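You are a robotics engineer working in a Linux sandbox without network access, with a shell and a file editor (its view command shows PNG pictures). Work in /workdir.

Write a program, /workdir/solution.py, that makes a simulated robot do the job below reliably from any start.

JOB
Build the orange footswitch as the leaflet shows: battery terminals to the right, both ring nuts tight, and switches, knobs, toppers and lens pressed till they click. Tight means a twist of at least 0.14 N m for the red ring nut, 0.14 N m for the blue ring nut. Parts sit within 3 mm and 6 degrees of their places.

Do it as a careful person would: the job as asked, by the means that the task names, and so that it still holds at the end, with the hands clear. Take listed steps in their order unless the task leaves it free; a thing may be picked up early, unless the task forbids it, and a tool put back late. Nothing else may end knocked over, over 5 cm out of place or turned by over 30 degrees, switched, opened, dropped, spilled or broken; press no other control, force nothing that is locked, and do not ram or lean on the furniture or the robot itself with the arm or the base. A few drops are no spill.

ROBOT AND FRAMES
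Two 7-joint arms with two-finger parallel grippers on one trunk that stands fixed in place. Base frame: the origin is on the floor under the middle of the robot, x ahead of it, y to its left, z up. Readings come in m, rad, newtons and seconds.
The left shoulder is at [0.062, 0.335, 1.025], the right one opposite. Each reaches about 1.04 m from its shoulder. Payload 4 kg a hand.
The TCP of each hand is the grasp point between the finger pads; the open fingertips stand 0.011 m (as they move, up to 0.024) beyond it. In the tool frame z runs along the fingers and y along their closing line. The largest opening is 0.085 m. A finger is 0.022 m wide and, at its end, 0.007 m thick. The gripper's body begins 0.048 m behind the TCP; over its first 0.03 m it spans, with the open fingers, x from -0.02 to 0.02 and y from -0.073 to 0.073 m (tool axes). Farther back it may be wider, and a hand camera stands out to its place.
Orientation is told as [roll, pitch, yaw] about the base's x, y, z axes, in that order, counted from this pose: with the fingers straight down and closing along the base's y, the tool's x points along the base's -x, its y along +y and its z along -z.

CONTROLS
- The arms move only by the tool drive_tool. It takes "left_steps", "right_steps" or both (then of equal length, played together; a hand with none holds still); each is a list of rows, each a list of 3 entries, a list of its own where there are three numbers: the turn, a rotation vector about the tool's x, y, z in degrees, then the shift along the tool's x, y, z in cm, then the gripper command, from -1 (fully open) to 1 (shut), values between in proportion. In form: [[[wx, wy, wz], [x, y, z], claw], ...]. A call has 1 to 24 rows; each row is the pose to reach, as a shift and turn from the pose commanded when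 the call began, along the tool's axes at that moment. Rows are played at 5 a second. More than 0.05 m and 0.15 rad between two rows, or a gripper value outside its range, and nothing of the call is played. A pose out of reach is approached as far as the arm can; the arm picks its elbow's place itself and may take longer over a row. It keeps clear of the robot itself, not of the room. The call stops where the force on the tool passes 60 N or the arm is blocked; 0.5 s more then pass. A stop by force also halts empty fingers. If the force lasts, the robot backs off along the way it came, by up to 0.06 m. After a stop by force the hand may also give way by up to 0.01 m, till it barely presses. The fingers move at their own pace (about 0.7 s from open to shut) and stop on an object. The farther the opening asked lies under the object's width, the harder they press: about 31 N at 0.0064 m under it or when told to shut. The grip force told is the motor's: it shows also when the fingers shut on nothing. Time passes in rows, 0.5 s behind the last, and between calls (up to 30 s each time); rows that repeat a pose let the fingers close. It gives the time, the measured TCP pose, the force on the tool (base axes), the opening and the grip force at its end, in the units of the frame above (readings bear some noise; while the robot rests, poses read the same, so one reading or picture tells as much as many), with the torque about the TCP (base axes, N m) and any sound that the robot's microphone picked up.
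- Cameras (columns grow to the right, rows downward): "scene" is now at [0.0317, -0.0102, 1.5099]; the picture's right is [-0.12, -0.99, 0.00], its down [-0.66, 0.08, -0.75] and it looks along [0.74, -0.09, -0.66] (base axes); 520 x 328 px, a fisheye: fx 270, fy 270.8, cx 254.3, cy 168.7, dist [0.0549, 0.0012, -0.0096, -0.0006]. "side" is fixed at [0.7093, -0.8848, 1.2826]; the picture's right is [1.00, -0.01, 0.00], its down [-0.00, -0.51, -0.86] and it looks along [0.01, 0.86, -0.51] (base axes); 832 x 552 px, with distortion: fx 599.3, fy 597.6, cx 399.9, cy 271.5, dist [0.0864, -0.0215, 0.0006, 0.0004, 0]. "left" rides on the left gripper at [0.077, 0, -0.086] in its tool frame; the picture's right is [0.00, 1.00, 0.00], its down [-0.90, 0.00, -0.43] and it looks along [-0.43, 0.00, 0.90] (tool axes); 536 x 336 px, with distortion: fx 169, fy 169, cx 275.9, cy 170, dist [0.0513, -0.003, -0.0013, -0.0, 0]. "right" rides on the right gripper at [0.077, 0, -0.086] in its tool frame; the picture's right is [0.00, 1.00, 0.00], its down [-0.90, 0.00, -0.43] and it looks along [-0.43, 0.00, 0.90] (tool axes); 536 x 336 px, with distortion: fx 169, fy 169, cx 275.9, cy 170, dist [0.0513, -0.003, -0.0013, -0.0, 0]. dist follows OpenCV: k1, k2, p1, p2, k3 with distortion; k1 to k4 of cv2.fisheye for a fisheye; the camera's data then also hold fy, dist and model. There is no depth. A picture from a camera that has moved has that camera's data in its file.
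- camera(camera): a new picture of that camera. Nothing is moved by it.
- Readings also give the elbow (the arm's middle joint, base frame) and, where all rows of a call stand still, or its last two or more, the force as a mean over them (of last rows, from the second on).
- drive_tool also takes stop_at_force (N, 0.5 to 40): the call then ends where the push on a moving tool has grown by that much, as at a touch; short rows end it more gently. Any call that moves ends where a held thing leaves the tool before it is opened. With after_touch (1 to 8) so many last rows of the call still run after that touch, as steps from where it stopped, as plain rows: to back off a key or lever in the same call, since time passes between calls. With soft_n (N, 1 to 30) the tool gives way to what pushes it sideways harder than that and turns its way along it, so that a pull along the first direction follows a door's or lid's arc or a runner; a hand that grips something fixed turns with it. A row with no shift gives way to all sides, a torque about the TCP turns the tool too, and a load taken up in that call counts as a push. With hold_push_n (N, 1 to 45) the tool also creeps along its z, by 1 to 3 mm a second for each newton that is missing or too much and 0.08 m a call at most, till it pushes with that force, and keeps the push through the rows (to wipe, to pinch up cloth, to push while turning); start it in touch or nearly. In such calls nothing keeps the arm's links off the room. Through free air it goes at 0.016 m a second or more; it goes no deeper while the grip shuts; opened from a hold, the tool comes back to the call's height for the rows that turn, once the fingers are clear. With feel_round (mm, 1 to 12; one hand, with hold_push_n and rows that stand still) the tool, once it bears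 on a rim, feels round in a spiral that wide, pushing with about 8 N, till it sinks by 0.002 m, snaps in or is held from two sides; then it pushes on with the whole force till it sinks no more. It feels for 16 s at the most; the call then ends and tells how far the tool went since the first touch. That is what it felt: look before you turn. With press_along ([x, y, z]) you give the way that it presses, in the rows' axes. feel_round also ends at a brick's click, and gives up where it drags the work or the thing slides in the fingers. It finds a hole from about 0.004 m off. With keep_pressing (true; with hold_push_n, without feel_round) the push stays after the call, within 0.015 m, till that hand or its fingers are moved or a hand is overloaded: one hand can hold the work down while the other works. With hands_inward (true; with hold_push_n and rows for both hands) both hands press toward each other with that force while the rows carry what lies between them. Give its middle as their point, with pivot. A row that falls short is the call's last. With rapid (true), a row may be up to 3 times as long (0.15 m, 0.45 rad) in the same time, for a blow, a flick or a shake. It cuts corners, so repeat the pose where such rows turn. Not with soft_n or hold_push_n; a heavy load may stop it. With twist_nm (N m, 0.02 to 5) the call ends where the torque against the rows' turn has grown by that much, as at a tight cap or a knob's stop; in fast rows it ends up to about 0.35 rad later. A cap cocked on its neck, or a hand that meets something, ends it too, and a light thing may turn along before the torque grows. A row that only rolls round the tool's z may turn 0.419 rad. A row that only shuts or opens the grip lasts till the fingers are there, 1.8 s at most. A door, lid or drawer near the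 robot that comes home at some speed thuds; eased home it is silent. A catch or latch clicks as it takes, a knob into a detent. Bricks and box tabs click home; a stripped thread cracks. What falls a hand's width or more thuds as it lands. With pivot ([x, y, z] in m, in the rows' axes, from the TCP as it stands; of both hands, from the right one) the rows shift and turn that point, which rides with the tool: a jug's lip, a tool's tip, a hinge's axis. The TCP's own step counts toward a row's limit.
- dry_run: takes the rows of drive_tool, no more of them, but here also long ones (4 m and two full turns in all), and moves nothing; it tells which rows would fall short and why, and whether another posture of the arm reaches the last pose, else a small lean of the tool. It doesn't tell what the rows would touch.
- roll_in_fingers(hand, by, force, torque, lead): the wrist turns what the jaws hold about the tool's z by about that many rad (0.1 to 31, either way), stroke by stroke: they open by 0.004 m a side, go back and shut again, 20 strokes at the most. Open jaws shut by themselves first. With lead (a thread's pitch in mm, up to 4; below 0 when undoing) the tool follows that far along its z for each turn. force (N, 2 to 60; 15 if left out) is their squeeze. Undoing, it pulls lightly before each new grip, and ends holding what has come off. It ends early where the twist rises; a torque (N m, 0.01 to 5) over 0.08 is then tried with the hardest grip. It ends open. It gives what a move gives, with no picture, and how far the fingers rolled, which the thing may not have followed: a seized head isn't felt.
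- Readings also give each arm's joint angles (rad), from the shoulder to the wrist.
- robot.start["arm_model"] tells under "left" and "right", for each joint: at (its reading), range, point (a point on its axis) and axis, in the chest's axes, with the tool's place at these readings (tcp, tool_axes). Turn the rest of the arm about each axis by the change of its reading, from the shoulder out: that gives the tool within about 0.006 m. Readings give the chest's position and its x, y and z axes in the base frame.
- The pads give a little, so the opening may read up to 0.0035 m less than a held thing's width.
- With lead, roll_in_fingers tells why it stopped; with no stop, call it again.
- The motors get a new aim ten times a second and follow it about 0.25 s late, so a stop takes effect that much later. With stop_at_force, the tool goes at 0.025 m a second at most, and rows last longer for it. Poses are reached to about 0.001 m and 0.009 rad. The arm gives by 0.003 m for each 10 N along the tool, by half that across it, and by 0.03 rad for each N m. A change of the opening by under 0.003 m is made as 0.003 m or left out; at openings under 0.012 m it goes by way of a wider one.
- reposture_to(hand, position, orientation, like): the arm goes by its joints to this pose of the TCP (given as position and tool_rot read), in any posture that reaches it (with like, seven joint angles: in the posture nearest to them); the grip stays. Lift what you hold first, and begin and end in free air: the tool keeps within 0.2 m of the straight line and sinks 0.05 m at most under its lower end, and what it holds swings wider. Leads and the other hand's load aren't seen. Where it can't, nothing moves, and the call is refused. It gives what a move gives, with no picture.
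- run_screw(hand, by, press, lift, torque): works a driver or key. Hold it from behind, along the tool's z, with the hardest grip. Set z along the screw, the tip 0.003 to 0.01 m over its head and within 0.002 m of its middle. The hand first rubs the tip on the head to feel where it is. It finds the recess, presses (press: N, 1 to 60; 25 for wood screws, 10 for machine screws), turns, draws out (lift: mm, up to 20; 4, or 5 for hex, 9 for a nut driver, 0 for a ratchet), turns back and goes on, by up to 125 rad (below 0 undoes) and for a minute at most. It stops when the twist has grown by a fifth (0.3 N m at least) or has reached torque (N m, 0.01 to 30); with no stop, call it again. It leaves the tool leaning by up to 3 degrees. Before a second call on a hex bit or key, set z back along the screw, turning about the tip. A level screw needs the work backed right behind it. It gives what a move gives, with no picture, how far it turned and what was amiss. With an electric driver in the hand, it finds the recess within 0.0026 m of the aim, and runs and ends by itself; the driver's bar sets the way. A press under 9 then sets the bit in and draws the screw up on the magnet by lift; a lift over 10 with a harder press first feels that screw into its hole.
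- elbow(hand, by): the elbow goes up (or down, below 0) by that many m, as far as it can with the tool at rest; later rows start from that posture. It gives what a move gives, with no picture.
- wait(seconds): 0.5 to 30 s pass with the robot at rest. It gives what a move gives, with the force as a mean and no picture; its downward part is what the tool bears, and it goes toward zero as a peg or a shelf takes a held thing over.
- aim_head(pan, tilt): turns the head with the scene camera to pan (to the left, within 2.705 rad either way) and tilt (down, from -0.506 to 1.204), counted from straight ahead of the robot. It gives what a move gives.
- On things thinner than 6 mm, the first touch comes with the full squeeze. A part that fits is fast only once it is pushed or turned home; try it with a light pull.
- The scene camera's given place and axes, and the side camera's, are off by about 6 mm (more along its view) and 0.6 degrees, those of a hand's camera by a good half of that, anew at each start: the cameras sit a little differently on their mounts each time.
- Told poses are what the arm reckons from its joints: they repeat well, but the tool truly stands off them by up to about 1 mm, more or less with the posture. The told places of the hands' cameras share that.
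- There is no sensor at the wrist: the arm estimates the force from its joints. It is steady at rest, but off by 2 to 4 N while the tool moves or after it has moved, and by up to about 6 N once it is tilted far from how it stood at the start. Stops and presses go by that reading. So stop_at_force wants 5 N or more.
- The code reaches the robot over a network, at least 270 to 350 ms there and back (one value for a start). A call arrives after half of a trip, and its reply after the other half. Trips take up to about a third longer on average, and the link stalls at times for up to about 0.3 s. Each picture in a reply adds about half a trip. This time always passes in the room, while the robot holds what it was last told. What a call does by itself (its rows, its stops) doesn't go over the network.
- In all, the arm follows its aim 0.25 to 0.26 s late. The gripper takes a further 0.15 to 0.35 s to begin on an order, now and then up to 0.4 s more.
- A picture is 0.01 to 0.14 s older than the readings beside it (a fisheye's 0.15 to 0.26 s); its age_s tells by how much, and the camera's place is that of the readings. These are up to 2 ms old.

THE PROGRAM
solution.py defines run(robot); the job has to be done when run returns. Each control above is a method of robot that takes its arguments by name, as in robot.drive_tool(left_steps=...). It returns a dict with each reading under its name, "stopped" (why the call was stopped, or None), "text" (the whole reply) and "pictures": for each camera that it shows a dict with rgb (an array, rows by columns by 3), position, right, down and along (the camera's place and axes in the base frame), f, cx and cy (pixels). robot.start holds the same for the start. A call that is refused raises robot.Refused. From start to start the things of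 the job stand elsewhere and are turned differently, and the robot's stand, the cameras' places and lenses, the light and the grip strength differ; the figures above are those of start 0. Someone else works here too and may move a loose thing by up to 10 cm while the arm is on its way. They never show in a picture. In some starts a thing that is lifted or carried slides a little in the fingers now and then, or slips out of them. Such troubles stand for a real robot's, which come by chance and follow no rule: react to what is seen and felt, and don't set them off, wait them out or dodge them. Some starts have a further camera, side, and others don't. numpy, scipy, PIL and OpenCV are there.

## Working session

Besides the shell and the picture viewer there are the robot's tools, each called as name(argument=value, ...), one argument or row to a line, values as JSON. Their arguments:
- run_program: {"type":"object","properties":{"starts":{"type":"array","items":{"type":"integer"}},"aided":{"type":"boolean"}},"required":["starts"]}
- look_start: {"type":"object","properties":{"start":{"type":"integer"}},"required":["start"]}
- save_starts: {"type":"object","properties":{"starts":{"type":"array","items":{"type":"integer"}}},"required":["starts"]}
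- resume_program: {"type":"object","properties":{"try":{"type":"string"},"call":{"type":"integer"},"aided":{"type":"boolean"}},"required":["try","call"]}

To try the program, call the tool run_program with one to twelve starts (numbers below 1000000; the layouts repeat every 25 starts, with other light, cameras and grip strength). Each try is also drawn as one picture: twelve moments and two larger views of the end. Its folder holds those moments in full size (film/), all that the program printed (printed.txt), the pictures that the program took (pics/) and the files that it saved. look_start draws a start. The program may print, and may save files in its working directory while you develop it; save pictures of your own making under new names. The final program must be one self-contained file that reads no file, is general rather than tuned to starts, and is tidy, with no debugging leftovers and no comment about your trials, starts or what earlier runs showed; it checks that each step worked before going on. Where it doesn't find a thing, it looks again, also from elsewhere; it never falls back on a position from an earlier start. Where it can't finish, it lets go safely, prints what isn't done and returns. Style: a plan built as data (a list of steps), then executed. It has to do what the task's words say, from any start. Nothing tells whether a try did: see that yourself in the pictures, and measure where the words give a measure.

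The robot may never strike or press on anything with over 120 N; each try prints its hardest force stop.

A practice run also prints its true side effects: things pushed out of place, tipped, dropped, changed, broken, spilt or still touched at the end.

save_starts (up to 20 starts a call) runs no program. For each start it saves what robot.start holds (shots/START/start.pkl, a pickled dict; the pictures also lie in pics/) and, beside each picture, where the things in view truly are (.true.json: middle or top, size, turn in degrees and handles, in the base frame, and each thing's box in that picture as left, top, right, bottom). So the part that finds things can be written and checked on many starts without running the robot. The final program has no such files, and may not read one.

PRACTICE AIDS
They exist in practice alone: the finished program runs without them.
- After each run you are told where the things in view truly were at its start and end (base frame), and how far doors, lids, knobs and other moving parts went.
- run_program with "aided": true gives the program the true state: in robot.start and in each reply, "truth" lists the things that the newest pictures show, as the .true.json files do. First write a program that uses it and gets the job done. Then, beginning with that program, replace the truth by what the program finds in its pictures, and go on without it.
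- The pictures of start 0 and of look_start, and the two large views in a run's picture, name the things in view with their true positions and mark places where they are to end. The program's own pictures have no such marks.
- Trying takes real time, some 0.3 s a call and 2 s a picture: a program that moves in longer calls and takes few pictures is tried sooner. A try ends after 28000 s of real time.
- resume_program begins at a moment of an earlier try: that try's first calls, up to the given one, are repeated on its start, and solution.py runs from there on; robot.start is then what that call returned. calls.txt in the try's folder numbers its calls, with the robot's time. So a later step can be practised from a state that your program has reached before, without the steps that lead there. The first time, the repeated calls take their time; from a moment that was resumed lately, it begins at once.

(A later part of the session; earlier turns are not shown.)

```bash
cd /workdir/dev; cat src/25_scene.py
```

```text
# ------------------------------------------------------------------ where things are

AREA = np.array([[0.42, -0.76], [1.02, 0.76]])
FOUND = 0.6


class Relief:
    """Heights over the table, in cells of a millimetre."""

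    def __init__(self, cells):
        self.cells = cells

    def index(self, X):
        return (X[..., :2] - AREA[0]) / MM

    def at(self, X):
        i = np.clip(np.round(self.index(X)), 0, np.array(self.cells.shape) - 1).astype(int)
        return self.cells[i[..., 0], i[..., 1]]

    def under(self, X):
        """Heights of the cells that the hull of these points covers."""
        low = np.maximum(self.index(X).min(0).astype(int), 0)
        part = self.cells[low[0]:low[0] + 220, low[1]:low[1] + 220]
        covered = part[fill(np.zeros(part.shape, np.uint8), (self.index(X) - low)[:, ::-1], 1) > 0]
        return covered if covered.size else self.at(X)

    def plus(self, bodies):
        cells = self.cells.copy()
        for X in bodies:
            low = np.maximum(self.index(X).min(0).astype(int) - 1, 0)
            high = np.maximum(self.index(X).max(0).astype(int) + 2, 0)
            part = cells[low[0]:high[0], low[1]:high[1]]
            if part.size:
                np.maximum(part, fill(np.zeros_like(part), (self.index(X) - low)[:, ::-1], X[:, 2].max()), out=part)
        return Relief(cells)

    def rest(self, kind, P):
        """The pose that a shape sinks into from P."""
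        for _ in range(2):
            X = apply(P, kind.skin)
            arm, gap = X - P[:3, 3], self.at(X) - X[:, 2]
            near = gap > gap.max() - 0.02
            sink = linprog([1, 0, 0], -np.c_[np.ones(len(X)), arm[:, 1], -arm[:, 0]][near], -gap[near],
                           bounds=[(None, None), (-0.25, 0.25), (-0.25, 0.25)]).x
            P = nudged(P, [0, 0, sink[0], sink[1], sink[2], 0])
        return P

    def widened(self, by):
        return Relief(cv2.dilate(self.cells, disc(by)))


class Thing:
    """A part of the footswitch. `views` are the pictures that show it where it lies now, and `trace` is
    where it last was, for when its pose isn't known."""

    def __init__(self, name, kind):
        self.name, self.kind = name, kind
        self.pose, self.views, self.trace, self.mounted = None, [], None, False

    def bodies(self):
        return [apply(self.pose, piece.corners) for piece in self.kind.pieces]

    def forget(self):
        if self.pose is not None:
            self.trace = self.pose[:3, 3]
        self.pose, self.views, self.mounted = None, [], False


def find_plate(view):
    """The plate's pose from its red and its blue socket, or None."""
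    spots = []
    for colour in BUSHINGS:
        _, _, stats, middles = cv2.connectedComponentsWithStats(((view.map(colour) > 0.5) & view.free).astype(np.uint8))
        spots.append(view.on_level(middles[1:][stats[1:, 4] > 60], BENCH_HEIGHT + 0.016))
    poses = [pose([*(red + blue)[:2] / 2, BENCH_HEIGHT], turn(heading(blue - red) * EZ))
             for red, blue in itertools.product(*spots) if abs(np.linalg.norm(blue - red) - 0.136) < 0.015]
    scores = [score([Sight(view, PLATE, inv(view.eye) @ P, view.free)]) for P in poses]
    return poses[np.argmax(scores)] if max(scores, default=0) > FOUND else None


def calibrate(views, plate):
    """Fits a camera's place on its tool, and the plate's pose, to the finger pads and the sockets."""
    fingers = [pads(view.width) for view in views]

    def unknowns(x):
        return nudged(MOUNT, x[:6]), nudged(plate, np.r_[x[6:9], 0, 0, x[9]])

    def sights(x):
        mount, P = unknowns(x)
        return ([Sight(v, kind, inv(mount), v.framed, clear) for v, (kind, clear) in zip(views, fingers)]
                + [Sight(v, PLATE, inv(v.tool @ mount) @ P, v.free) for v in views])

    x, share = fit(sights, [4 * MM] * 3 + [0.01] * 5 + [3 * MM, 0.05], (12, 8, 5, 3, 2, 2))
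    return (*unknowns(x), share)


def slide(P, sights, reaches=(6, 4, 3, 2)):
    """Fits a pose to its sights by sliding and turning it on the level."""
    def moved(x):
        return nudged(P, [x[0], x[1], 0, 0, 0, x[2]])

    return moved(fit(lambda x: sights(moved(x)), [0.01, 0.01, 0.3], reaches)[0])


class Scene:
    """The bench: the plate in its jig, the parts, and the cloth that lies about.

    `mirages` lists the kinds and points where a find didn't stand a closer look.
    """

    def __init__(self, plate, things):
        self.plate, self.things, self.mirages = plate, things, []
        self.level = plate[2, 3]
        table = Relief(np.full(np.round((AREA[1] - AREA[0]) / MM).astype(int), self.level - TABLE_DROP, np.float32))
        self.ground = table.plus([apply(plate, corners) for corners in [BOARD] + FIXTURES])
        self.cloth = table

    def bodies(self, things):
        return [X for thing in things if thing.pose is not None for X in thing.bodies()]

    def support(self, thing):
        """What the thing may lie on."""
        return self.ground.plus(self.bodies(t for t in self.things if t.mounted and t is not thing))

    def obstacles(self, thing=None):
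        """All that is hard, except this thing."""
        return self.ground.plus(self.bodies(t for t in self.things if t is not thing))

    def clutter(self, floor=0.0):
        """All that a moving arm keeps well clear of, and a floor at this height."""
        return Relief(np.maximum(np.maximum(self.obstacles().cells, self.cloth.cells), np.float32(floor))).widened(12)

    def mosaic(self, colour, views, X):
        """The colour's mean likeness at the points X over the views."""
        total, weights = np.zeros(X.shape[:-1]), np.full(X.shape[:-1], 1e-3)
        for view in views:
            C = apply(inv(view.eye), X)
            uv = view.pixels(C)
            weight = view.at(view.free, uv) * (C[..., 2] > 0.03) * (0.2 / np.linalg.norm(C, axis=-1)) ** 2
            total += weight * view.at(view.map(colour), uv)
            weights += weight
        return total / weights

    def grid(self, step):
        x, y = (np.arange(low, high, step) for low, high in AREA.T)
        return np.stack(np.broadcast_arrays(x[:, None], y, 0.0), -1)

    def find_cloth(self, views):
        """Cloth reaches as high as every view shows its colour."""
        X = self.grid(4 * MM)
        heights = np.full(X.shape[:2], self.level - TABLE_DROP, np.float32)
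        solid = np.ones(heights.shape, bool)
        for z in self.level + np.arange(-0.008, 0.07, 0.012):
            solid &= self.mosaic("teal", views, X + z * EZ) > 0.6
            heights[solid] = z + 0.008
        heights = cv2.morphologyEx(cv2.medianBlur(heights, 3), cv2.MORPH_CLOSE, np.ones((5, 5)))
        self.cloth = Relief(cv2.resize(heights, self.ground.cells.shape[::-1], interpolation=cv2.INTER_NEAREST))

    def patches(self, kinds, views, support):
        """The middles of the patches on the bench that have the colour of these kinds and are not yet known."""
        step, X = 2 * MM, self.grid(2 * MM)
        X[..., 2] = support.at(X) + max(np.mean([k.middle + STAND_HEIGHT * bool(k.stand) for k in kinds]), 5 * MM)
        mask = self.mosaic(kinds[0].colour, views, X) > 0.28
        mask &= (X[..., 0] > 0.485) & (X[..., 0] < 0.97) & (self.cloth.at(X) < self.level)
        known = self.bodies(t for t in self.things if not t.mounted or t.kind.colour == kinds[0].colour)
        known += [apply(self.plate, p.corners) for p in PLATE.pieces if p.colour == kinds[0].colour]
        mask &= Relief(np.zeros_like(support.cells)).plus(known).widened(3).at(X) == 0
        gap = np.ones((7, 7) if kinds[0].radius > 0.025 and kinds[0].spins == 1 else (3, 3))
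        mask = cv2.morphologyEx(mask.astype(np.uint8), cv2.MORPH_CLOSE, gap)
        count, labels = cv2.connectedComponents(mask)
        sizes = [np.ptp(k.pieces[0].corners, axis=0) for k in kinds]
        least, most = 0.15 * min(s[0] * s[1] for s in sizes), 3 * max(s.max() for s in sizes)
        middles = []
        for n in np.flatnonzero(np.bincount(labels.ravel(), minlength=count) * step ** 2 > least)[1:]:
            middle, sides, _ = cv2.minAreaRect((X[labels == n][:, :2] / MM).astype(np.float32))
            if min(sides) > 4 and max(sides) * MM < most:
                middles.append(np.r_[middle, 0] * MM)
        return middles

    def unhidden(self, view, thing, at):
        """The pixels of the view that can tell of a thing at this point."""
        eye, masked = view.eye, []
        for other in self.things:
            if other is thing or other.pose is None or np.linalg.norm(other.pose[:3, 3] - at) > 0.1 + other.kind.radius:
                continue
            for X in other.bodies():
                in_front = np.linalg.norm(X - eye[:3, 3], axis=1).min() < np.linalg.norm(at - eye[:3, 3])
                if other.kind.colour == thing.kind.colour or in_front and X[:, 2].max() > at[2]:
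                    masked.append(X)
        masked += [apply(self.plate, p.corners) for p in PLATE.pieces if p.colour == thing.kind.colour]
        here, there = apply(inv(self.plate), [at, at + 0.03 * unit(eye[:3, 3] - at)])
        if here[2] < 0 and (np.clip(there, BOARD[0], BOARD[7]) == there)[:2].all():
            masked.append(apply(self.plate, np.clip(here + box(60, 60, 60), BOARD[0], BOARD[7])))
        return view.free & ~view.paint(masked, inv(eye), 1)

    def witness(self, thing, at, views, most=5):
        """A function that gives the sights of the thing in a pose, in the views that show this point best."""
        def distance(view):
            return np.linalg.norm(view.eye[:3, 3] - at)

        around = at + min(thing.kind.radius, 0.02) * np.array([[0, 0, 0], EX, -EX, EY, -EY])
        seeing = [v for v in views if v.at(v.free, v.project(around)).sum() >= 3 and distance(v) < 0.45]
        chosen = [(v, inv(v.eye), self.unhidden(v, thing, at)) for v in sorted(seeing, key=distance)[:most]]
        return lambda P: [Sight(view, thing.kind, back @ P, free) for view, back, free in chosen]

    def settle(self, kind, P, sights, support):
        """Fits a guessed pose, both as resting and freely; returns the better one with its score."""
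        reach = int(np.clip(kind.radius / 0.007, 5, 12))
        resting = slide(P, sights, (reach, 4, 3, 2))
        around = apply(resting, kind.corners)[:, None] + barrel((2 + 0.25 * kind.radius / MM, 0), sides=4)
        even = np.ptp(support.under(around.reshape(-1, 3))) < MM or bool(kind.stand)
        if not even:
            resting = slide(support.rest(kind, resting), sights, (reach, 4, 2))
        x, _ = fit(lambda x: sights(nudged(resting, x)), [0.006] * 3 + [0.2] * 3, (reach, 4, 3, 2))
        free = nudged(resting, x)
        return max([(score(sights(resting)), resting), (score(sights(free)) - (0.1 if even else 0.02), free)],
                   key=lambda option: option[0])

    def best_pose(self, thing, middle, views, support, again=True):
        """Tries the ways in which the thing can lie about a point; returns the best score and pose."""
        kind, middle = thing.kind, middle * [1, 1, 0]
        near = support.under(middle + barrel((2 * min(kind.radius, 0.03) / MM, 0), sides=8))
        levels = [z for z in np.unique(near) if np.mean(near == z) > 0.1]
        levels += [self.level + STAND_HEIGHT] * bool(kind.stand)
        sights = self.witness(thing, middle + (max(levels, default=self.level) + kind.middle) * EZ, views)
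        guesses = []
        for level, up in itertools.product(levels, kind.rests):
            R = turn(swing(up, EZ))
            for yaw in np.arange(0, 360 / (kind.spins if abs(up[2]) > 0.99 else 1), 15) * DEG:
                P = pose(middle + (level - kind.lowest(R)) * EZ, turn(yaw * EZ) @ R)
                guesses.append((score(sights(P)[:3]) - kind.steady * (up[2] < 0.8), P))
        tried, results = [], [(0.0, None)]
        for first, P in sorted(guesses, key=lambda guess: -guess[0]):
            if first < 0.25 or len(tried) == 5:
                break
            if all(kind.apart(P, Q) > 0.7 or abs(Q[2, 3] - P[2, 3]) > 9 * MM for Q in tried):
                tried.append(P)
                value, P = self.settle(kind, P, sights, support)
                results.append((value - kind.steady * (P[2, 2] < 0.8), P))
        best = max(results, key=lambda result: result[0])
        if again and best[0] > 0.4 and np.linalg.norm(best[1][:2, 3] - middle[:2]) > 3 * MM:
            best = max(best, self.best_pose(thing, best[1][:3, 3], views, support, False), key=lambda result: result[0])
        return best

    def search(self, views):
        """Looks in the views for all things whose place isn't known: in all together, then in each by itself."""
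        support = self.support(None)
        for colour in ("orange", "green", "red", "blue", "yellow", "dark", "white"):
            tried = []
            for group in [views] + [[view] for view in views[::-1]] * (len(views) > 1):
                lost = [t for t in self.things if t.pose is None and t.kind.colour == colour]
                if lost:
                    middles = [m for m in self.patches([t.kind for t in lost], group, support)
                               if all(np.linalg.norm(m - old) > 8 * MM for old in tried)]
                    tried += middles
                    self.assign(lost, middles, views, support)

    def assign(self, lost, middles, views, support):
        """Lets things of one colour compete for its patches."""
        results = {kind: [self.best_pose(t, m, views, support) for m in middles]
                   for kind, t in {t.kind: t for t in lost}.items()}
        scores = np.array([[value for value, _ in results[t.kind]] for t in lost]).reshape(len(lost), -1)
        if DEBUG > 1 and middles: print(np.round(np.array(middles)[:, :2], 3).tolist(), [t.name for t in lost], scores.round(2).tolist())  #DBG
        for row, col in zip(*linear_sum_assignment(np.maximum(scores, FOUND), maximize=True)):
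            thing, P = lost[row], results[lost[row].kind][col][1]
            taken = [t.pose[:3, 3] for t in lost if t.pose is not None]
            taken += [point for kind, point in self.mirages if kind is thing.kind]
            if scores[row, col] > FOUND and all(np.linalg.norm(point - P[:3, 3]) > 0.012 for point in taken):
                thing.pose, thing.views = P, list(views)
                self.note_stand(thing)

    def note_stand(self, thing):
        foot = thing.pose[2, 3] - thing.kind.middle
        if abs(foot - self.ground.at(thing.pose[:3, 3]) - STAND_HEIGHT) < 3 * MM:
            place = pose(thing.pose[:3, 3], self.plate[:3, :3])
            self.ground = self.ground.plus([apply(place, corners) for corners in thing.kind.stand])
DEBUG = False  #DBG
```

```bash
cd /workdir/dev; cat src/30_arm.py src/40_planner.py src/50_plan.py
```

```text
# ------------------------------------------------------------------ the arms

FINGERS_DOWN = np.diag([-1.0, 1.0, -1.0])
UPPER_ARM, FOREARM, WRIST_TO_TCP = 0.4208, 0.3144, 0.3095
WORK_REACH, TRAVEL_REACH = 0.728, 0.733
# The room to the left of the plate: how far off the wall is, and the nearest corner of the shelf on it.
WALL, SHELF = 0.74, np.array([0.22, 0.51, 1.33])
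# The push that makes a part click (N).
PUSH = 37
# The ring nuts: their thread's pitch and length, and the twist they get (N m), safely over the 0.14 asked for.
PITCH, THREAD, TWIST = 1 * MM, 6.5 * MM, 0.25


def tool_axes(yaw):
    """Axes of a tool with its fingers down; at a yaw of zero its camera is on the robot's side."""
    return turn(yaw * EZ) @ FINGERS_DOWN


def approach(T):
    """The way out for open fingers: upward, but along the pads."""
    return unit(EZ - T[2, 1] * T[:3, 1])


class Setback(Exception):
    """Something didn't go as planned; the step may be tried again."""


class Link:
    """The robot, its latest readings, and whether the last telling sound was that of a part clicking home."""

    def __init__(self, robot):
        self.robot, self.readings, self.clicked = robot, dict(robot.start), False

    def call(self, control, **arguments):
        try:
            reply = getattr(self.robot, control)(**arguments)
        except self.robot.Refused as refusal:
            raise Setback(f"a call was refused: {refusal}") from refusal
        self.readings.update(reply)
        for sound in re.findall("click|snap|pop", " ".join(re.findall("heard:.*", reply["text"]))):
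            self.clicked = sound != "pop"
        return reply


class Load:
    """A thing in the fingers: its pose in the tool frame, its width, and the tool's pose where it was taken."""

    def __init__(self, thing, held, width, origin):
        self.thing, self.held, self.width, self.origin = thing, held, width, origin


class Arm:
    """One arm. Its poses are those that its camera's data imply, which the readings miss by `bias`.

    `aim` is the pose last commanded, and `plate` is where this arm sees the plate.
    """

    def __init__(self, link, hand):
        self.link, self.hand, self.side = link, hand, 1 if hand == "left" else -1
        self.camera, self.plate = Camera(), pose([0.7, 0, BENCH_HEIGHT])
        self.shoulder = np.array(link.readings["chest position"]) + [0.060, 0.330 * self.side, 0]
        self.bias = np.zeros(3)
        self.aim, self.opening, self.load, self.parked = self.tool, self.width, None, False

    def read(self, name):
        return self.link.readings[f"{self.hand}_{name}"]

    @property
    def tool(self):
        R = Rotation.from_euler("xyz", self.read("tool_rot")).as_matrix() @ FINGERS_DOWN
        return pose(self.read("position") + self.bias, R)

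    @property
    def width(self):
        return float(self.read("width"))

    @property
    def roll(self):
        """The last joint's angle, growing with the tool's yaw."""
        return -self.side * self.read("joint angles")[6]

    def posture(self, T):
        """For tool poses T and a raised elbow: the elbow, the wrist, and the last joint's angle."""
        wrist = T[..., :3, 3] - WRIST_TO_TCP * T[..., :3, 2]
        far = np.linalg.norm(wrist - self.shoulder, axis=-1, keepdims=True)
        out = (wrist - self.shoulder) / far
        cos = np.clip((UPPER_ARM ** 2 + far ** 2 - FOREARM ** 2) / (2 * UPPER_ARM * far), -1, 1)
        elbow = self.shoulder + UPPER_ARM * (cos * out + np.sqrt(1 - cos ** 2) * unit(EZ - out * out[..., 2:]))
        forearm = wrist - elbow
        return elbow, wrist, np.arctan2((forearm * T[..., :3, 1]).sum(-1), (forearm * T[..., :3, 0]).sum(-1))

    def reaches(self, T, reach=WORK_REACH):
        """Whether the arm can work at these poses, clear of its limits, the room and the other arm."""
        elbow, wrist, roll = self.posture(T)
        far, forearm, z = np.linalg.norm(wrist - self.shoulder, axis=-1), unit(wrist - elbow), T[..., :3, 2]
        straight = (forearm * z).sum(-1)
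        folded = (unit(np.cross(np.cross(elbow - self.shoulder, forearm), forearm)) * z).sum(-1)
        to_shelf = np.linalg.norm(np.maximum((elbow - SHELF - self.plate[1, 3] * EY) * [1, -1, -1], 0), axis=-1)
        aside = wrist[..., 1] - self.plate[1, 3]
        return ((far < reach) & (far > 0.42) & (straight < 0.92) & (straight > -0.3) & (folded > -0.1)
                & (abs(roll) < 2.65) & (to_shelf > 0.13) & (aside < WALL - 0.13) & (self.side * aside > -0.2))

    def within_reach(self, T, reach=TRAVEL_REACH):
        """T, drawn toward the shoulder as far as needed."""
        span = T[:3, 3] - WRIST_TO_TCP * T[:3, 2] - self.shoulder
        level = np.hypot(*span[:2])
        excess = level - np.sqrt(max(reach ** 2 - span[2] ** 2, 0.04))
        return shifted(T, -max(excess, 0) / level * span * [1, 1, 0])

    def between(self, start, goal, step=0.045):
        """Poses from start to goal, rolling the way round that the last joint allows."""
        lean, shift = swing(start[:3, 2], goal[:3, 2]), goal[:3, 3] - start[:3, 3]
        rest = heading((turn(lean) @ start[:3, :3]).T @ goal[:3, 0])
        options = []
        for roll in (rest, rest - 2 * np.pi * np.sign(rest)):
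            count = int(np.ceil(max(np.linalg.norm(shift) / step, np.hypot(np.linalg.norm(lean), roll) / 0.14, 1)))
            path = [pose(start[:3, 3] + f * shift, turn(f * lean) @ start[:3, :3] @ turn(f * roll * EZ))
                    for f in np.arange(count + 1) / count]
            joint = np.unwrap(self.posture(np.array(path))[2])
            options.append((abs(joint[-1] + 2 * np.pi * np.round((self.roll - joint[0]) / (2 * np.pi))), path[1:]))
            if options[-1][0] < 3.0:
                break
        return min(options, key=lambda option: option[0])[1]

    def play(self, path, opening=None, late=0, **options):
        """Plays the poses as rows, with a new opening `late` rows on. Returns why the arm stopped early, or None."""
        for first in range(0, len(path), 22):
            rows, back = [], inv(self.aim)
            for n, T in enumerate(path[first:first + 22], first):
                if opening is not None and n >= late:
                    self.opening = opening
                step, claw = back @ T, float(np.clip(1 - 2 * self.opening / 0.0853, -1, 1))
                rows.append([(turn_of(step[:3, :3]) / DEG).tolist(), (100 * step[:3, 3]).tolist(), claw])
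            stopped = self.link.call("drive_tool", **{f"{self.hand}_steps": rows}, **options)["stopped"] or ""
            self.aim = self.on_line(self.aim, T) if "row's line" in stopped else self.tool if stopped else T
            if self.load and (self.width < self.load.width - 4 * MM or "left the tool" in stopped):
                raise Setback(f"the {self.load.thing.name} slipped in the fingers")
            if stopped:
                return stopped
        return None

    def on_line(self, start, goal):
        """The pose on the straight way from start to goal that the tool has got to."""
        way = unit(goal[:3, 3] - start[:3, 3])
        return shifted(start, way * (way @ (self.tool - start)[:3, 3]))

    def move(self, path, opening=None, settle=0, late=0):
        """Moves through free air, and learns from where the tool ends how it follows its aim."""
        before, path = self.aim, [self.within_reach(T) for T in path]
        stopped = self.play(path + [path[-1]] * settle, opening, late)
        if stopped:
            raise Setback(f"the {self.hand} arm was stopped: {stopped}")
        miss = np.r_[self.tool[:3, 3] - self.aim[:3, 3], turn_of(self.tool[:3, :3] @ self.aim[:3, :3].T)]
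        turned = np.linalg.norm(turn_of(before[:3, :3] @ self.aim[:3, :3].T)) > 2 * DEG
        trust = [0.4 if np.linalg.norm(miss[:3]) < 1.5 * MM else 0.9] * 3
        trust += [0.9 if np.linalg.norm(miss[3:]) > 0.014 else 0.3 * turned] * 3
        self.aim = nudged(self.aim, miss * trust)

    def go(self, goal, opening=None, settle=0, step=0.045):
        self.move(self.between(self.aim, goal, step), opening, settle)

    def rise(self, distance):
        """Goes up slowly, along the pads, and gives up if something holds the hand back."""
        goal = self.within_reach(shifted(self.aim, distance * approach(self.aim)))
        if self.play(self.between(self.aim, goal, 5 * MM), stop_at_force=20):
            raise Setback(f"the {self.hand} hand is held back")

    def touch(self, goal, force, beyond=0.0, step=2.5 * MM):
        """Moves to the goal, and `beyond` under it, till it pushes with this force. Ends without a push,
        and returns how far the tool stays over the goal."""
        stopped = self.play(self.between(self.aim, shifted(goal, -beyond * EZ), step), stop_at_force=force)
        if not stopped and self.tool[2, 3] - self.aim[2, 3] > 2 * MM:
            self.play([shifted(self.aim, (self.tool[2, 3] - self.aim[2, 3] - MM) * EZ)] * 2)
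        return self.tool[2, 3] - goal[2, 3]

    def push(self):
        self.touch(self.aim, PUSH, 0.016, 1.5 * MM)

    def feel_round(self, force):
        """Pushes down while feeling round for a way in."""
        self.play([self.aim] * 8, hold_push_n=force, feel_round=3, press_along=(-self.aim[2, :3]).tolist())

    def turn_nut(self, by):
        """Rolls a nut along its thread, till it is tight at most. Returns whether the twist got that high."""
        reply = self.link.call("roll_in_fingers", hand=self.hand, by=by, force=15, torque=TWIST,
                               lead=float(np.sign(by)) * PITCH / MM)
        self.aim = self.tool
        return "torque asked for" in (reply["stopped"] or "")

    def grip(self, opening):
        self.play([self.aim], opening)
        return self.width

    def raise_elbow(self):
        """Brings the elbow back up where it has wandered sideways."""
        if np.linalg.norm(self.posture(self.tool)[0] - self.read("elbow")) > 0.05:
            goal = self.aim
            self.link.call("elbow", hand=self.hand, by=0.2)
            self.aim = self.tool
            self.go(goal)

    def look(self):
        view = View(self.link.call("camera", camera=self.hand)["pictures"][self.hand], self.camera, self.width)
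        miss = view.tool[:3, 3] - self.tool[:3, 3]
        self.bias = self.bias + 0.7 * miss
        self.aim = shifted(self.aim, 0.7 * miss)
        return view

    def camera_over(self, point, yaw, height):
        """The tool pose that has the camera this high over the point."""
        R = tool_axes(yaw)
        return self.within_reach(pose(point + height * EZ - R @ MOUNT[:3, 3], R), WORK_REACH)



# ------------------------------------------------------------------ how to take things

@functools.lru_cache(None)
def gripper_points(*openings):
    """Points on the gripper, its camera and the wrist, with the fingers at these openings (mm)."""
    points = []
    for opening in openings:
        tip, link, knuckle, *others = finger_bodies(opening * MM)
        near = np.vstack([skin(tip, 3.5 * MM), skin(link, 6 * MM)])
        points.append(near[near[:, 2] > tip_depth(opening * MM) - 0.022])
    points = np.vstack(points + [skin(knuckle, 18 * MM)])
    bulk = [others[-1], box((58, 98), 30, (-116, -78)), barrel((84, -95), (96, -190), sides=8)]
    return np.vstack([points, points * [1, -1, 1]] + [skin(b, 18 * MM) for b in bulk])


def overlap(T, points, relief):
    """How far each tool pose has to rise for these points of the tool to clear the relief."""
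    rises = [np.zeros(0)]
    for first in range(0, len(T), 2000):
        part = T[first:first + 2000]
        X = points @ part[:, :3, :3].transpose(0, 2, 1) + part[:, None, :3, 3]
        rises.append((relief.at(X) - X[..., 2]).max(1))
    return np.concatenate(rises)


class Handling:
    """The grips for a kind of thing: tool poses in its frame, with the widths that the fingers meet.

    `across` lists the axes to close along and the widths there. With the thing upright, the
    fingertips stay `low` over its foot. It may be let go `slack` over its seat, and `drop` over
    the board when it is stood up.
    """

    def __init__(self, kind, across, low, tilts=(0, 7, 14, 22, 32), slack=1.5, drop=0):
        self.kind, self.slack, self.drop, grips = kind, slack * MM, drop * MM, []
        for axis, width in across:
            for y in (axis, -axis)[:1 if kind.spins > 1 else 2]:
                ups = [up for up in np.vstack([np.eye(3), -np.eye(3)]) if abs(up @ y) < 0.5 and self.lies_on(up)]
                for up, tilt in itertools.product(ups, np.union1d(tilts, np.negative(tilts)) * DEG):
                    room = self.depth(up) - (low if up[2] > 0.5 else 2.5) * MM - 0.011 * abs(np.sin(tilt))
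                    z = turn(tilt * y) @ -up
                    grips.append(self.grip(y, z, z * room / np.cos(tilt), width))
                for (a, b), lean in itertools.product(itertools.combinations(ups, 2), (24, 30, 37, 53, 60, 66)):
                    if abs(a @ b) < 0.5:
                        z = -(a * np.cos(lean * DEG) + b * np.sin(lean * DEG))
                        tip = sum(-up * (self.depth(up) - 1.5 * MM + self.drop * (up[2] > 0.5)
                                         - 0.011 * abs(np.cross(y, z) @ up)) for up in (a, b))
                        grips.append(self.grip(y, z, tip, width))
        self.tools, self.widths = (np.array(column) for column in zip(*grips))
        self.spins = np.array([spun(2 * np.pi * k / kind.spins) for k in range(kind.spins)])

    def lies_on(self, up):
        return any(abs(up[2] - rest[2]) < 0.3 and (self.kind.spins > 1 or up @ rest > 0.9) for rest in self.kind.rests)

    def depth(self, up):
        return -(self.kind.corners @ up).min()

    @staticmethod
    def grip(y, z, tip, width):
        return pose(tip - tip_depth(width * MM) * z, np.c_[np.cross(y, z), y, z]), width


Move = collections.namedtuple("Move", "arm grip width pick place final")
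MOVE_COST, SPARES, SKEWS = 10, (12, 8, 5), (0, -7, 7, -14, 14, -21, 21, -27, 27)


class Planner:
    """Finds the cheapest chain of picks and placings that brings a thing to its place."""

    def __init__(self, scene, arms, thing, handling):
        self.scene, self.arms, self.thing, self.handling = scene, arms, thing, handling
        hard = scene.obstacles(thing)
        self.hard, self.near = hard, hard.widened(3)

    def costs(self, poses, rise, strain, headroom, skews=(0,)):
        """For each pose, arm and grip: the cost of having the tool there, and the tool's pose.

        The tool may stand `rise` higher than the grip asks. `strain` is the cost of leaning it,
        and the arm must be able to go `headroom` up from there.
        """
        handling = self.handling
        leans = np.array([pose(R=turn(skew * DEG * EX)) for skew in skews])
        tips = np.array([pose(EZ * (tip_depth(w * MM) - 0.008)) for w in handling.widths])[:, None]
        variants = handling.spins[None, :, None] @ (handling.tools[:, None] @ tips @ leans @ np.linalg.inv(tips))[:, None]
        T = (poses[:, None, None, None] @ variants).reshape(len(poses), len(handling.tools), -1, 4, 4)
        tilt = np.degrees(np.arccos(np.clip(-T[..., 2, 2], -1, 1)))
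        cost = strain * tilt ** 2 + 0.03 * np.tile(np.square(skews), len(handling.spins)) + 20 * T[..., 2, 1] ** 2
        sound = (tilt < 70) & (T[..., 2, 0] > -0.57) & (abs(T[..., 2, 1]) < 0.55)
        reached = np.zeros((len(self.arms),) + sound.shape, bool)
        for mask, arm in zip(reached, self.arms):
            raised = T[sound] + pose(headroom * EZ) - np.eye(4)
            mask[sound] = arm.reaches(T[sound]) & arm.reaches(raised, TRAVEL_REACH - MM)
        for width in np.unique(handling.widths):
            chosen = reached.any(0) & (handling.widths == width)[:, None]
            snug, wide = (gripper_points(width, width + spare) for spare in (SPARES[-1], SPARES[0]))
            need = np.maximum(overlap(T[chosen], snug, self.hard) + 0.5 * MM, 0)
            close, cloth = ((overlap(T[chosen], wide, r) + 0.5 * MM - need) / MM for r in (self.near, self.scene.cloth))
            cost[chosen] += np.where(need > rise, np.inf, need / MM) + np.clip(close, 0, 6) + 0.4 * np.clip(cloth, 0, 40)
            T[chosen, 2, 3] += need
        turns = np.array([0.3 * abs(arm.posture(T)[2] - arm.roll) if len(poses) == 1 else np.zeros(cost.shape) for arm in self.arms])
        cost = np.where(reached, cost + turns, np.inf)
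        best = cost.argmin(-1)
        tools = T[np.arange(len(poses))[:, None], np.arange(len(handling.tools)), best]
        return cost.min(-1).transpose(1, 0, 2), tools.transpose(1, 0, 2, 3, 4)

    def stagings(self, goal):
        """Poses in which the thing can be put down on free parts of the board."""
        kind, scene, here = self.thing.kind, self.scene, self.thing.pose[:3, 3]
        spots = apply(scene.plate, np.array([[x, y, 0] for x in range(-360, 361, 40) for y in (-118, -98, -75, 75)]) * MM)
        spots = sorted(spots, key=lambda p: np.linalg.norm(p - here) + np.linalg.norm(p - goal[:3, 3]) + abs(p[0] - 0.6))
        ups = [up for up in kind.rests if up[2] > 0.9 or abs(up[2]) < 0.3 and self.thing.pose[2, 2] < 0.7]
        ring = barrel((30, 0), sides=8)
        poses, used = [], []
        for spot in spots:
            if len(used) == 10 or any(np.linalg.norm(spot - other) < 0.05 for other in used):
                continue
            fitting = []
            for up in ups:
                R = turn(swing(up, EZ))
                for yaw in np.arange(0, 360 / (kind.spins if up[2] > 0.9 else 1), 22.5) * DEG:
                    P = pose(spot - kind.lowest(R) * EZ, scene.plate[:3, :3] @ turn(yaw * EZ) @ R)
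                    around = (apply(P, kind.corners)[:, None] + ring).reshape(-1, 3)
                    if abs(self.hard.under(around) - scene.level).max() < MM:
                        fitting.append(P)
            poses += fitting
            used += [spot] * bool(fitting)
        return np.array(poses).reshape(-1, 4, 4)

    def first_move(self, goal, entry, shunned):
        """The first move of the cheapest chain. Picks that resemble the `shunned` ones cost more."""
        thing, handling = self.thing, self.handling
        rise = max(0.3 * np.ptp(apply(thing.pose, thing.kind.pieces[0].corners)[:, 2]), 3 * MM)
        if thing.kind.stand:
            rise = STAND_HEIGHT
        start, picks = (a[0] for a in self.costs(thing.pose[None], rise, 0.0015, 0.05, SKEWS))
        for T in shunned:
            start = start + 15 * (np.linalg.norm(picks[..., :3, :3] - T[:3, :3], axis=(-2, -1)) < 0.5)
        end, places = (a[0] for a in self.costs(goal[None], handling.slack, 0.02, entry + 0.025))
        onward, final = end, np.ones(end.shape, bool)
        if (start + end).min() > start.min() + MOVE_COST and not thing.kind.stand:
            poses = self.stagings(goal)
            if len(poses):
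                cost, tools = self.costs(poses, handling.drop + 1.5 * MM, 0.0015, 0.05)
                way = 8 * (np.linalg.norm(poses[:, :3, 3] - thing.pose[:3, 3], axis=1)
                           + np.linalg.norm(poses[:, :3, 3] - goal[:3, 3], axis=1))
                for _ in range(3):
                    via = cost + ((cost + onward).min((1, 2)) + way + MOVE_COST)[:, None, None]
                    better, best = via.min(0) < onward, via.argmin(0)
                    arms, grips = np.indices(best.shape)
                    onward, final = np.minimum(onward, via.min(0)), final & ~better
                    places = np.where(better[..., None, None], tools[best, arms, grips], places)
        total = start + onward
        a, g = np.unravel_index(total.argmin(), total.shape)
        if not np.isfinite(total[a, g]):
            raise Setback(f"no way to move the {thing.name} was found")
        if DEBUG: print("plan cost", round(start[a, g], 1), round(onward[a, g], 1))  #DBG
        return Move(self.arms[a], handling.tools[g], handling.widths[g], picks[a, g], places[a, g], final[a, g])


# ------------------------------------------------------------------ the plan

class Step:
    """A step of the leaflet: the `action` ("lay", "press" or "screw") that mounts a part.

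    `place` is where the part's foot ends, in mm in the plate's frame, and `entry` how much higher it
    first meets its seat.
    """

    def __init__(self, action, name, handling, place, entry):
        self.action, self.thing, self.handling = action, Thing(name, handling.kind), handling
        self.place, self.entry = np.array(place) * MM, entry * MM

    def seat(self, plate):
        return plate @ pose(self.place + self.thing.kind.middle * EZ)


def make_plan():
    battery = Handling(BATTERY, [(EY, 26), (EX, 49), (EZ, 17)], 4, slack=7)
    switches = {colour: Handling(switch(colour), [(EY, 20)], 7) for colour in BUSHINGS}
    card = Handling(CARD, [(EY, 44)], -5)
    cover = Handling(COVER, [(EY, 57)], 12, (0, 7, 14, 22, 32, 42, 52))
    washer = Handling(WASHER, [(EY, 27)], -6.5, (0, 7, 14), slack=9)
    nuts = {colour: Handling(nut(colour), [(EY, 24)], 1.5) for colour in BUSHINGS}
    knob = Handling(KNOB, [(EY, 19)], 4)
    toppers = {colour: Handling(topper(colour), [(EY, 22)], 3) for colour in BUSHINGS}
    lens = Handling(LENS, [(EY, 12)], 2.5, drop=5)
    return [
        Step("lay", "battery", battery, (0, 0, 3.5), 10),
        *[Step("press", f"{c} switch", switches[c], (*at, 16.5), 6) for c, at in BUSHINGS.items()],
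        Step("lay", "card", card, (0, 0, 24), 8),
        Step("lay", "cover", cover, (0, 0, 3.5), 64),
        *[Step("lay", "washer", washer, (*at, 43), 24) for at in BUSHINGS.values()],
        *[Step("screw", f"{c} ring nut", nuts[c], (*at, 52), 15) for c, at in BUSHINGS.items()],
        *[Step("press", "knob", knob, (*at, 44), 13) for at in SHAFTS],
        *[Step("press", f"{c} topper", toppers[c], (*at, 58), 9) for c, at in BUSHINGS.items()],
        Step("press", "lens", lens, (*LED, 43), 9),
    ]
```

```bash
cd /workdir/dev; cat src/60_bench.py src/70_porter.py
```

```text
# ------------------------------------------------------------------ looking and getting about

class Bench:
    """Both arms at the bench: how they move over it and what they see on it."""

    def __init__(self, robot, things):
        self.link, self.things, self.scene = Link(robot), things, None
        self.arms = [Arm(self.link, hand) for hand in HANDS]

    def get_ready(self):
        """Brings the hands over the bench, finds the plate, calibrates the cameras and surveys the parts."""
        for arm in self.arms:
            arm.go(pose([0.64, np.clip(arm.aim[1, 3], -0.35, 0.15), 0.95], arm.aim[:3, :3]))
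        for arm in self.arms:
            arm.go(pose([0.66, arm.side * 0.27, 0.91], tool_axes(np.pi)))
            arm.raise_elbow()
        plate, views = self.seek_plate(), []
        for arm in self.arms[::-1]:
            arm.plate = plate
            seen = self.view_plate(arm) + self.view_side(arm)
            arm.camera.mount, arm.plate, share = calibrate(seen, plate)
            print("calib", arm.hand, round(share, 2), arm.plate[:3, 3], round(np.degrees(heading(arm.plate[:3, 0])), 2))  #DBG
            if share < 0.4:
                raise Setback(f"the {arm.hand} camera doesn't show the plate clearly")
            arm.go(self.parking(arm))
            arm.parked = True
            views += seen
        both = sum(arm.plate for arm in self.arms)
        self.scene = Scene(pose(both[:3, 3] / 2, turn(heading(both[:3, 0]) * EZ)), self.things)
        self.scene.find_cloth(views)
        self.scene.search(views)
        for t in self.things: print(t.name, t.pose is not None and brief(t.pose))  #DBG

    def seek_plate(self):
        for arm in self.arms[::-1]:
            home = arm.aim
            for x, aside in itertools.product((0.74, 0.62), (0.08, 0.28)):
                arm.go(arm.camera_over(np.array([x, arm.side * aside, BENCH_HEIGHT]), np.pi, 0.22), settle=1)
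                plate = find_plate(arm.look())
                if plate is not None:
                    return plate
            arm.go(home)
        raise Setback("the plate isn't to be seen")

    def view_plate(self, arm):
        views, outward = [], np.pi - arm.side * np.pi / 2
        for x, aside, yaw, opening in ((0, 0.05, -outward, 0.05), (0.025, 0, np.pi, 0.025), (0, 0.03, outward, WIDEST)):
            arm.go(arm.camera_over(arm.plate[:3, 3] + [x, arm.side * aside, 0], yaw, 0.175), opening, settle=2)
            views.append(arm.look())
        return views

    def view_side(self, arm):
        """Pictures of the arm's half of the bench."""
        views = []
        for x, aside in ((0.065, 0.12), (-0.075, 0.21), (0.065, 0.30), (-0.055, 0.39)):
            goal = arm.camera_over(arm.plate[:3, 3] + [x, arm.side * aside, 0], np.pi - arm.side * np.pi / 2, 0.205)
            if self.scene:
                self.travel(arm, goal, WIDEST)
            else:
                arm.go(goal, WIDEST, settle=1)
            views.append(arm.look())
        return views

    @staticmethod
    def parking(arm):
        return pose(arm.plate[:3, 3] + [-0.015, arm.side * 0.4, 0.135], tool_axes(np.pi))

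    def park(self, arm):
        if not arm.parked:
            self.fly(arm, self.parking(arm))
            arm.parked = True

    def travel(self, arm, goal, opening=None):
        """Takes the arm to a pose, once the other one is out of the way."""
        for other in self.arms:
            if other is not arm:
                self.park(other)
        arm.parked = False
        self.fly(arm, goal, opening)

    def fly(self, arm, goal, opening=None):
        """Goes up, over all that is or may be on the bench, and down, swinging out no farther than needed."""
        points, step = gripper_points(40, 85), 0.045
        if arm.load:
            points, step = np.vstack([points, apply(arm.load.held, arm.load.thing.kind.skin[::5])]), 0.03
        farthest = max(0.88, *(apply(T, points)[:, 0].max() for T in (arm.aim, goal)))

        def across(height):
            a, b = (shifted(T, max(height - T[2, 3], 0) * EZ) for T in (arm.aim, goal))
            return [shifted(T, min(farthest - apply(T, points)[:, 0].max(), 0) * EX)
                    for T in [a] + arm.between(a, b, step)]

        path = across(0)
        dense = np.array([shifted(a, f * (b - a)[:3, 3]) for a, b in zip(path, path[1:]) for f in (0, 0.33, 0.67)] + [goal])
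        tallest = max((X[:, 2].max() for X in self.scene.bodies(t for t in self.things if not t.mounted)), default=0)
        far = np.linalg.norm((goal - arm.aim)[:2, 3]) > 0.1
        rise = overlap(dense, points, self.scene.clutter(tallest * far)) + 0.012
        ascent = []
        if rise.max() > 0:
            path = across((dense[:, 2, 3] + rise)[rise > 0].max())
            ascent = arm.between(arm.aim, path[0], step)
            path += path[-1:] + arm.between(path[-1], goal, step)
        arm.move(ascent + path, opening, settle=2, late=len(ascent))
        arm.raise_elbow()

    def vantage(self, arm, point, earlier):
        """A tool pose that shows the point closely and at a slant, from another side than the earlier views."""
        axes = [turn(-lean * DEG * EY) @ tool_axes(yaw * DEG) for lean in (0, 20, 40) for yaw in range(0, 360, 15)]
        rays = [MOUNT[:3, :3] @ [0, np.sin(a), np.cos(a)] for a in np.radians([-20, -5, 7])]
        options = [(pose(point - R @ (MOUNT[:3, 3] + far * ray), R), R @ ray, far)
                   for R, ray, far in itertools.product(axes, rays, (0.135, 0.15, 0.17, 0.2, 0.24, 0.3))]
        T, ray, far = (np.array(column) for column in zip(*options))
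        line = point - ray[:, None] * np.arange(0.04, 0.13, 0.01)[:, None]
        cost = far / 0.01 + 0.5 * abs(arm.posture(T)[2] - arm.roll) + 12 * (1 + T[:, 2, 2])
        cost += 10 * (self.scene.cloth.at(line) > line[..., 2]).any(1) + 12 * abs(np.arccos(-ray[:, 2]) - 0.55)
        for view in earlier:
            cost += 12 * np.clip(1 - np.arccos(np.clip(ray @ unit(point - view.eye[:3, 3]), -1, 1)) / 0.75, 0, 1)
        fits = arm.reaches(T) & (ray[:, 2] < -0.55)
        fits[fits] = overlap(T[fits], gripper_points(85), self.scene.clutter()) < -0.012
        if not fits.any():
            raise Setback(f"the {arm.hand} hand can't get a view of {point.round(2)}")
        return T[np.where(fits, cost, np.inf).argmin()]

    def nearest_arm(self, point):
        return self.arms[0] if point[1] > 0 else self.arms[1]

    def view_point(self, arm, point, earlier=()):
        self.travel(arm, self.vantage(arm, point, earlier), WIDEST)
        return arm.look()

    def see_plate(self, arm, view):
        """Follows the plate, which has some play in its jig: by the sockets, or by the cover once that is on."""
        cover = [t for t in self.things if t.mounted and t.kind is COVER]
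        kind, place = (LID, inv(self.scene.plate) @ cover[0].pose) if cover else (PLATE, np.eye(4))
        front = self.scene.bodies(t for t in self.things if t.mounted
                                  and (t.pose[2, 3] > self.scene.level + 0.04 or not cover))
        if arm.load:
            front += [apply(view.tool @ arm.load.held, piece.corners) for piece in arm.load.thing.kind.pieces]
        free = view.free & ~view.paint(front, inv(view.eye), 1)

        def moved(plate, x):
            return nudged(plate, [x[0], x[1], 0, 0, 0, x[2]])

        x, share = fit(lambda x: [Sight(view, kind, inv(view.eye) @ moved(arm.plate, x) @ place, free)],  #DBG
                       [MM, MM, 0.01], (4, 3, 2), 12)  #DBG
        print("plate", (x[:2] / MM).round(1), round(x[2] / DEG, 2), round(share, 2)); NOTE("plate", view, kind, moved(arm.plate, x) @ place, free)  #DBG
        x, _ = fit(lambda x: [Sight(view, kind, inv(view.eye) @ moved(arm.plate, x) @ place, free)],
                   [MM, MM, 0.01], (4, 3, 2), 12)
        for each in self.arms:
            each.plate = moved(each.plate, x)

    def survey(self):
        """Looks over the whole bench anew, for all parts that are still loose."""
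        views = []
        for arm in sorted(self.arms, key=lambda arm: arm.parked):
            views += [self.view_point(arm, arm.plate[:3, 3] + [0, arm.side * 0.05, 0.04])] + self.view_side(arm)
        for thing in self.things:
            if not thing.mounted:
                thing.forget()
        self.scene.search(views)
        for t in self.things: t.mounted or print("  survey", t.name, t.pose is not None and brief(t.pose))  #DBG

    def seek(self, thing):
        """Looks at one part of the bench after another, beginning where the thing last was, till it is found."""
        centre = self.scene.plate[:3, 3]
        trace = centre if thing.trace is None else np.r_[thing.trace[:2], self.scene.level]
        points = [centre + [x, y, 0] for x in (-0.14, 0, 0.14) for y in np.linspace(-0.48, 0.48, 7)]
        views = []
        for point in [trace, trace] + sorted(points, key=lambda point: np.linalg.norm(point - trace)):
            views = views[-1:] + [self.view_point(self.nearest_arm(point), point, views[-1:])]
            self.scene.search(views)
            print("seek", thing.name, point.round(2), thing.pose is not None and brief(thing.pose))  #DBG
            if thing.pose is not None:
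                return
        raise Setback(f"the {thing.name} isn't to be found")

    def examine(self, thing, arm):
        """Looks closely at where the thing was, from a third side too if it lies oddly. Returns whether it is there."""
        scene, point = self.scene, thing.pose[:3, 3]
        support, views = scene.support(thing), []
        for count in (2, 3):
            while len(views) < count:
                views.append(self.view_point(arm, point, views))
            value, P = scene.best_pose(thing, point, views, support)
            print("examine", thing.name, len(views), round(value, 2), P is not None and brief(P)); P is not None and [NOTE("exam", q.view, thing, P, q.free) for q in scene.witness(thing, point, views)(P)]; TRUE(thing, P)  #DBG
            if value < 0.3:
                break
            point = P[:3, 3]
            if value > 0.78 and P[2, 2] > -0.1 and abs(P[2, :3]).max() > 0.998:
                break
        if value > FOUND - 0.1:
            thing.pose, thing.views = P, views
            return True
        scene.mirages.append((thing.kind, thing.pose[:3, 3]))
        thing.forget()
        scene.search(views)
        return False

    def locate(self, thing, arm=None):
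        """Makes sure where the thing lies now, as this arm sees it if it is still there."""
        for _ in range(4):
            if thing.pose is None:
                self.seek(thing)
            if self.examine(thing, arm or self.nearest_arm(thing.pose[:3, 3])):
                return
            arm = None
        raise Setback(f"the {thing.name} isn't to be made out")


# ------------------------------------------------------------------ taking parts and putting them down

class Porter(Bench):
    """Takes parts and puts them down. `shunned` are the picks that went wrong with the part at hand."""

    def __init__(self, robot, things):
        super().__init__(robot, things)
        self.shunned = []

    def opening_for(self, thing, P, T):
        """How far to open the fingers round the thing at P, and the tool pose T raised as that asks for."""
        x, y, z = apply(inv(T) @ P, thing.kind.skin).T
        girth = 2 * abs(y[(abs(x) < 0.014) & (z < 0.026)]).max(initial=0)
        hard = self.scene.obstacles(thing)
        openings = [min(round(girth / MM + spare), 85) for spare in SPARES]
        near = [overlap(T[None], gripper_points(opening), hard.widened(2))[0] for opening in openings]
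        opening = openings[np.argmin(np.maximum(near, 0) - np.array(SPARES) * 0.1 * MM)]
        rise = np.clip(overlap(T[None], gripper_points(opening), hard)[0], 0, 3 * MM)
        return opening * MM, shifted(T, rise * approach(T))

    @staticmethod
    def clearance(thing, T, opening):
        """How far the tool has to rise from T for its fingertips to be well over the thing."""
        top = apply(thing.pose, thing.kind.corners)[:, 2].max()
        return max(top + 8 * MM - apply(T, finger_bodies(opening)[0])[:, 2].min(), 0.012)

    @staticmethod
    def squared(kind, held):
        """The pose in the tool frame into which the closing pads push a thing."""
        y = held[1, :3]
        axis = unit(y * [1, 1, 0]) if kind.spins == 24 else np.round(y / abs(y).max() * 0.51)
        return pose(held[:3, 3] * [1, 0, 1], turn(swing(held[:3, :3] @ axis, EY)) @ held[:3, :3])

    def last_look(self, arm, thing):
        """How the thing's pose has to be corrected, or None if it isn't there any more."""
        view, point = arm.look(), thing.pose[:3, 3]
        views = [view] + [v for v in thing.views if v.camera is arm.camera]
        P = slide(thing.pose, self.scene.witness(thing, point, views, 2))
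        value = score(self.scene.witness(thing, point, [view])(P))
        print("hover", round(value, 2), brief(P), ((P - thing.pose)[:3, 3] / MM).round(1)); [NOTE("hover", q.view, thing, P, q.free) for q in self.scene.witness(thing, point, [view])(P)]  #DBG
        if value < 0.2 or np.linalg.norm(P[:3, 3] - point) > 5 * MM:
            return None
        round_and_upright = thing.kind.spins == 24 and abs(P[2, 2]) > 0.9
        return pose(P[:3, 3] - point) if round_and_upright else P @ inv(thing.pose)

    def pick(self, thing, move):
        """Takes the thing, and returns whether that went as planned. If not, the hand is empty and clear of it."""
        arm = move.arm
        opening, T = self.opening_for(thing, thing.pose, move.pick)
        over = self.clearance(thing, T, opening)
        self.travel(arm, shifted(T, max(over + 4 * MM, 0.025) * approach(T)), max(opening, 0.045))
        correction = self.last_look(arm, thing)
        if correction is None:
            return False
        thing.pose, T = correction @ thing.pose, correction @ T
        arm.go(shifted(T, over * approach(T)), opening, settle=2)
        top = apply(thing.pose, thing.kind.pieces[0].corners)[:, 2].max()
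        flat = top - apply(T, finger_bodies(opening)[0])[:, 2].min() < 3 * MM
        if arm.touch(T, 10, 3 * MM * flat, 5 * MM) > 3 * MM:
            arm.rise(over)
            raise Setback(f"the fingers met something at the {thing.name}")
        T = arm.tool
        if abs(arm.grip(0) / MM - move.width + 0.5) > 3.5:
            print("wrong width", round(arm.width / MM, 1))  #DBG
            arm.grip(max(opening, arm.width + 5 * MM))
            arm.rise(over)
            return False
        arm.load = Load(thing, self.squared(thing.kind, inv(T) @ thing.pose), arm.width, T)
        thing.forget()
        arm.rise(0.015)
        return True

    def see_load(self, arm):
        """Finds how the thing sits in the fingers now; returns the view."""
        load, view = arm.load, arm.look()
        free = self.scene.unhidden(view, load.thing, apply(view.tool, load.held[:3, 3]))

        def sights(x):
            return [Sight(view, load.thing.kind, inv(arm.camera.mount) @ nudged(load.held, x), free)]

        x, _ = fit(sights, [MM, 0.5 * MM, 2 * MM, 0.01, 0.04, 0.01], (9, 6, 4, 3, 3), 16)
        print("in hand", round(score(sights(0 * x)), 2), round(score(sights(x)), 2), (x[:3] / MM).round(1), np.degrees(x[3:]).round(1), round(arm.width / MM, 1)); NOTE("held", view, load.thing, nudged(load.held, x), free)  #DBG
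        load.held = nudged(load.held, x)
        return view

    @staticmethod
    def tool_for(load, goal, near):
        """The tool pose nearest to `near` that has the held thing at the goal."""
        T, spins = goal @ inv(load.held), load.thing.kind.spins
        spin = turn_of(goal[:3, :3].T @ near[:3, :3] @ T[:3, :3].T @ goal[:3, :3])[2]
        return goal @ spun(spin - wrap(spin, 2 * np.pi / spins) * (spins < 24)) @ inv(load.held)

    def let_go(self, arm):
        """Opens the fingers a little and draws them out. The thing is taken to lie where it was held."""
        load, arm.load = arm.load, None
        load.thing.pose = arm.tool @ load.held
        opening, _ = self.opening_for(load.thing, load.thing.pose, arm.tool)
        arm.grip(max(opening, arm.width + 4 * MM))
        arm.rise(self.clearance(load.thing, arm.aim, opening))

    def put_down(self, move):
        """Stands the held thing on the board, to be taken anew."""
        arm, load, goal = move.arm, move.arm.load, move.place @ inv(move.grip)
        self.travel(arm, shifted(self.tool_for(load, goal, move.place), 0.025 * EZ))
        self.see_load(arm)
        T = self.tool_for(load, goal, move.place)
        arm.go(shifted(T, 0.02 * EZ))
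        if arm.touch(T, 6, 4 * MM, 3 * MM) > 7 * MM:
            raise Setback(f"something is in the way of putting the {load.thing.name} down")
        self.let_go(arm)
        load.thing.pose[2, 3] = self.scene.level - load.thing.kind.lowest(load.thing.pose[:3, :3])

    def free_hands(self):
        """Puts what is still held back where it was taken from, and notes where a thing was lost."""
        for arm in self.arms:
            if arm.load and self.link.clicked:
                self.let_go(arm)
            elif arm.load:
                load, arm.load = arm.load, None
                load.thing.trace = arm.tool[:3, 3]
                load.width = arm.grip(0)
                if load.width > MM:
                    arm.load = load
                    self.travel(arm, shifted(load.origin, 0.03 * EZ))
                    arm.touch(load.origin, 6, 3 * MM)
                    self.let_go(arm)
```

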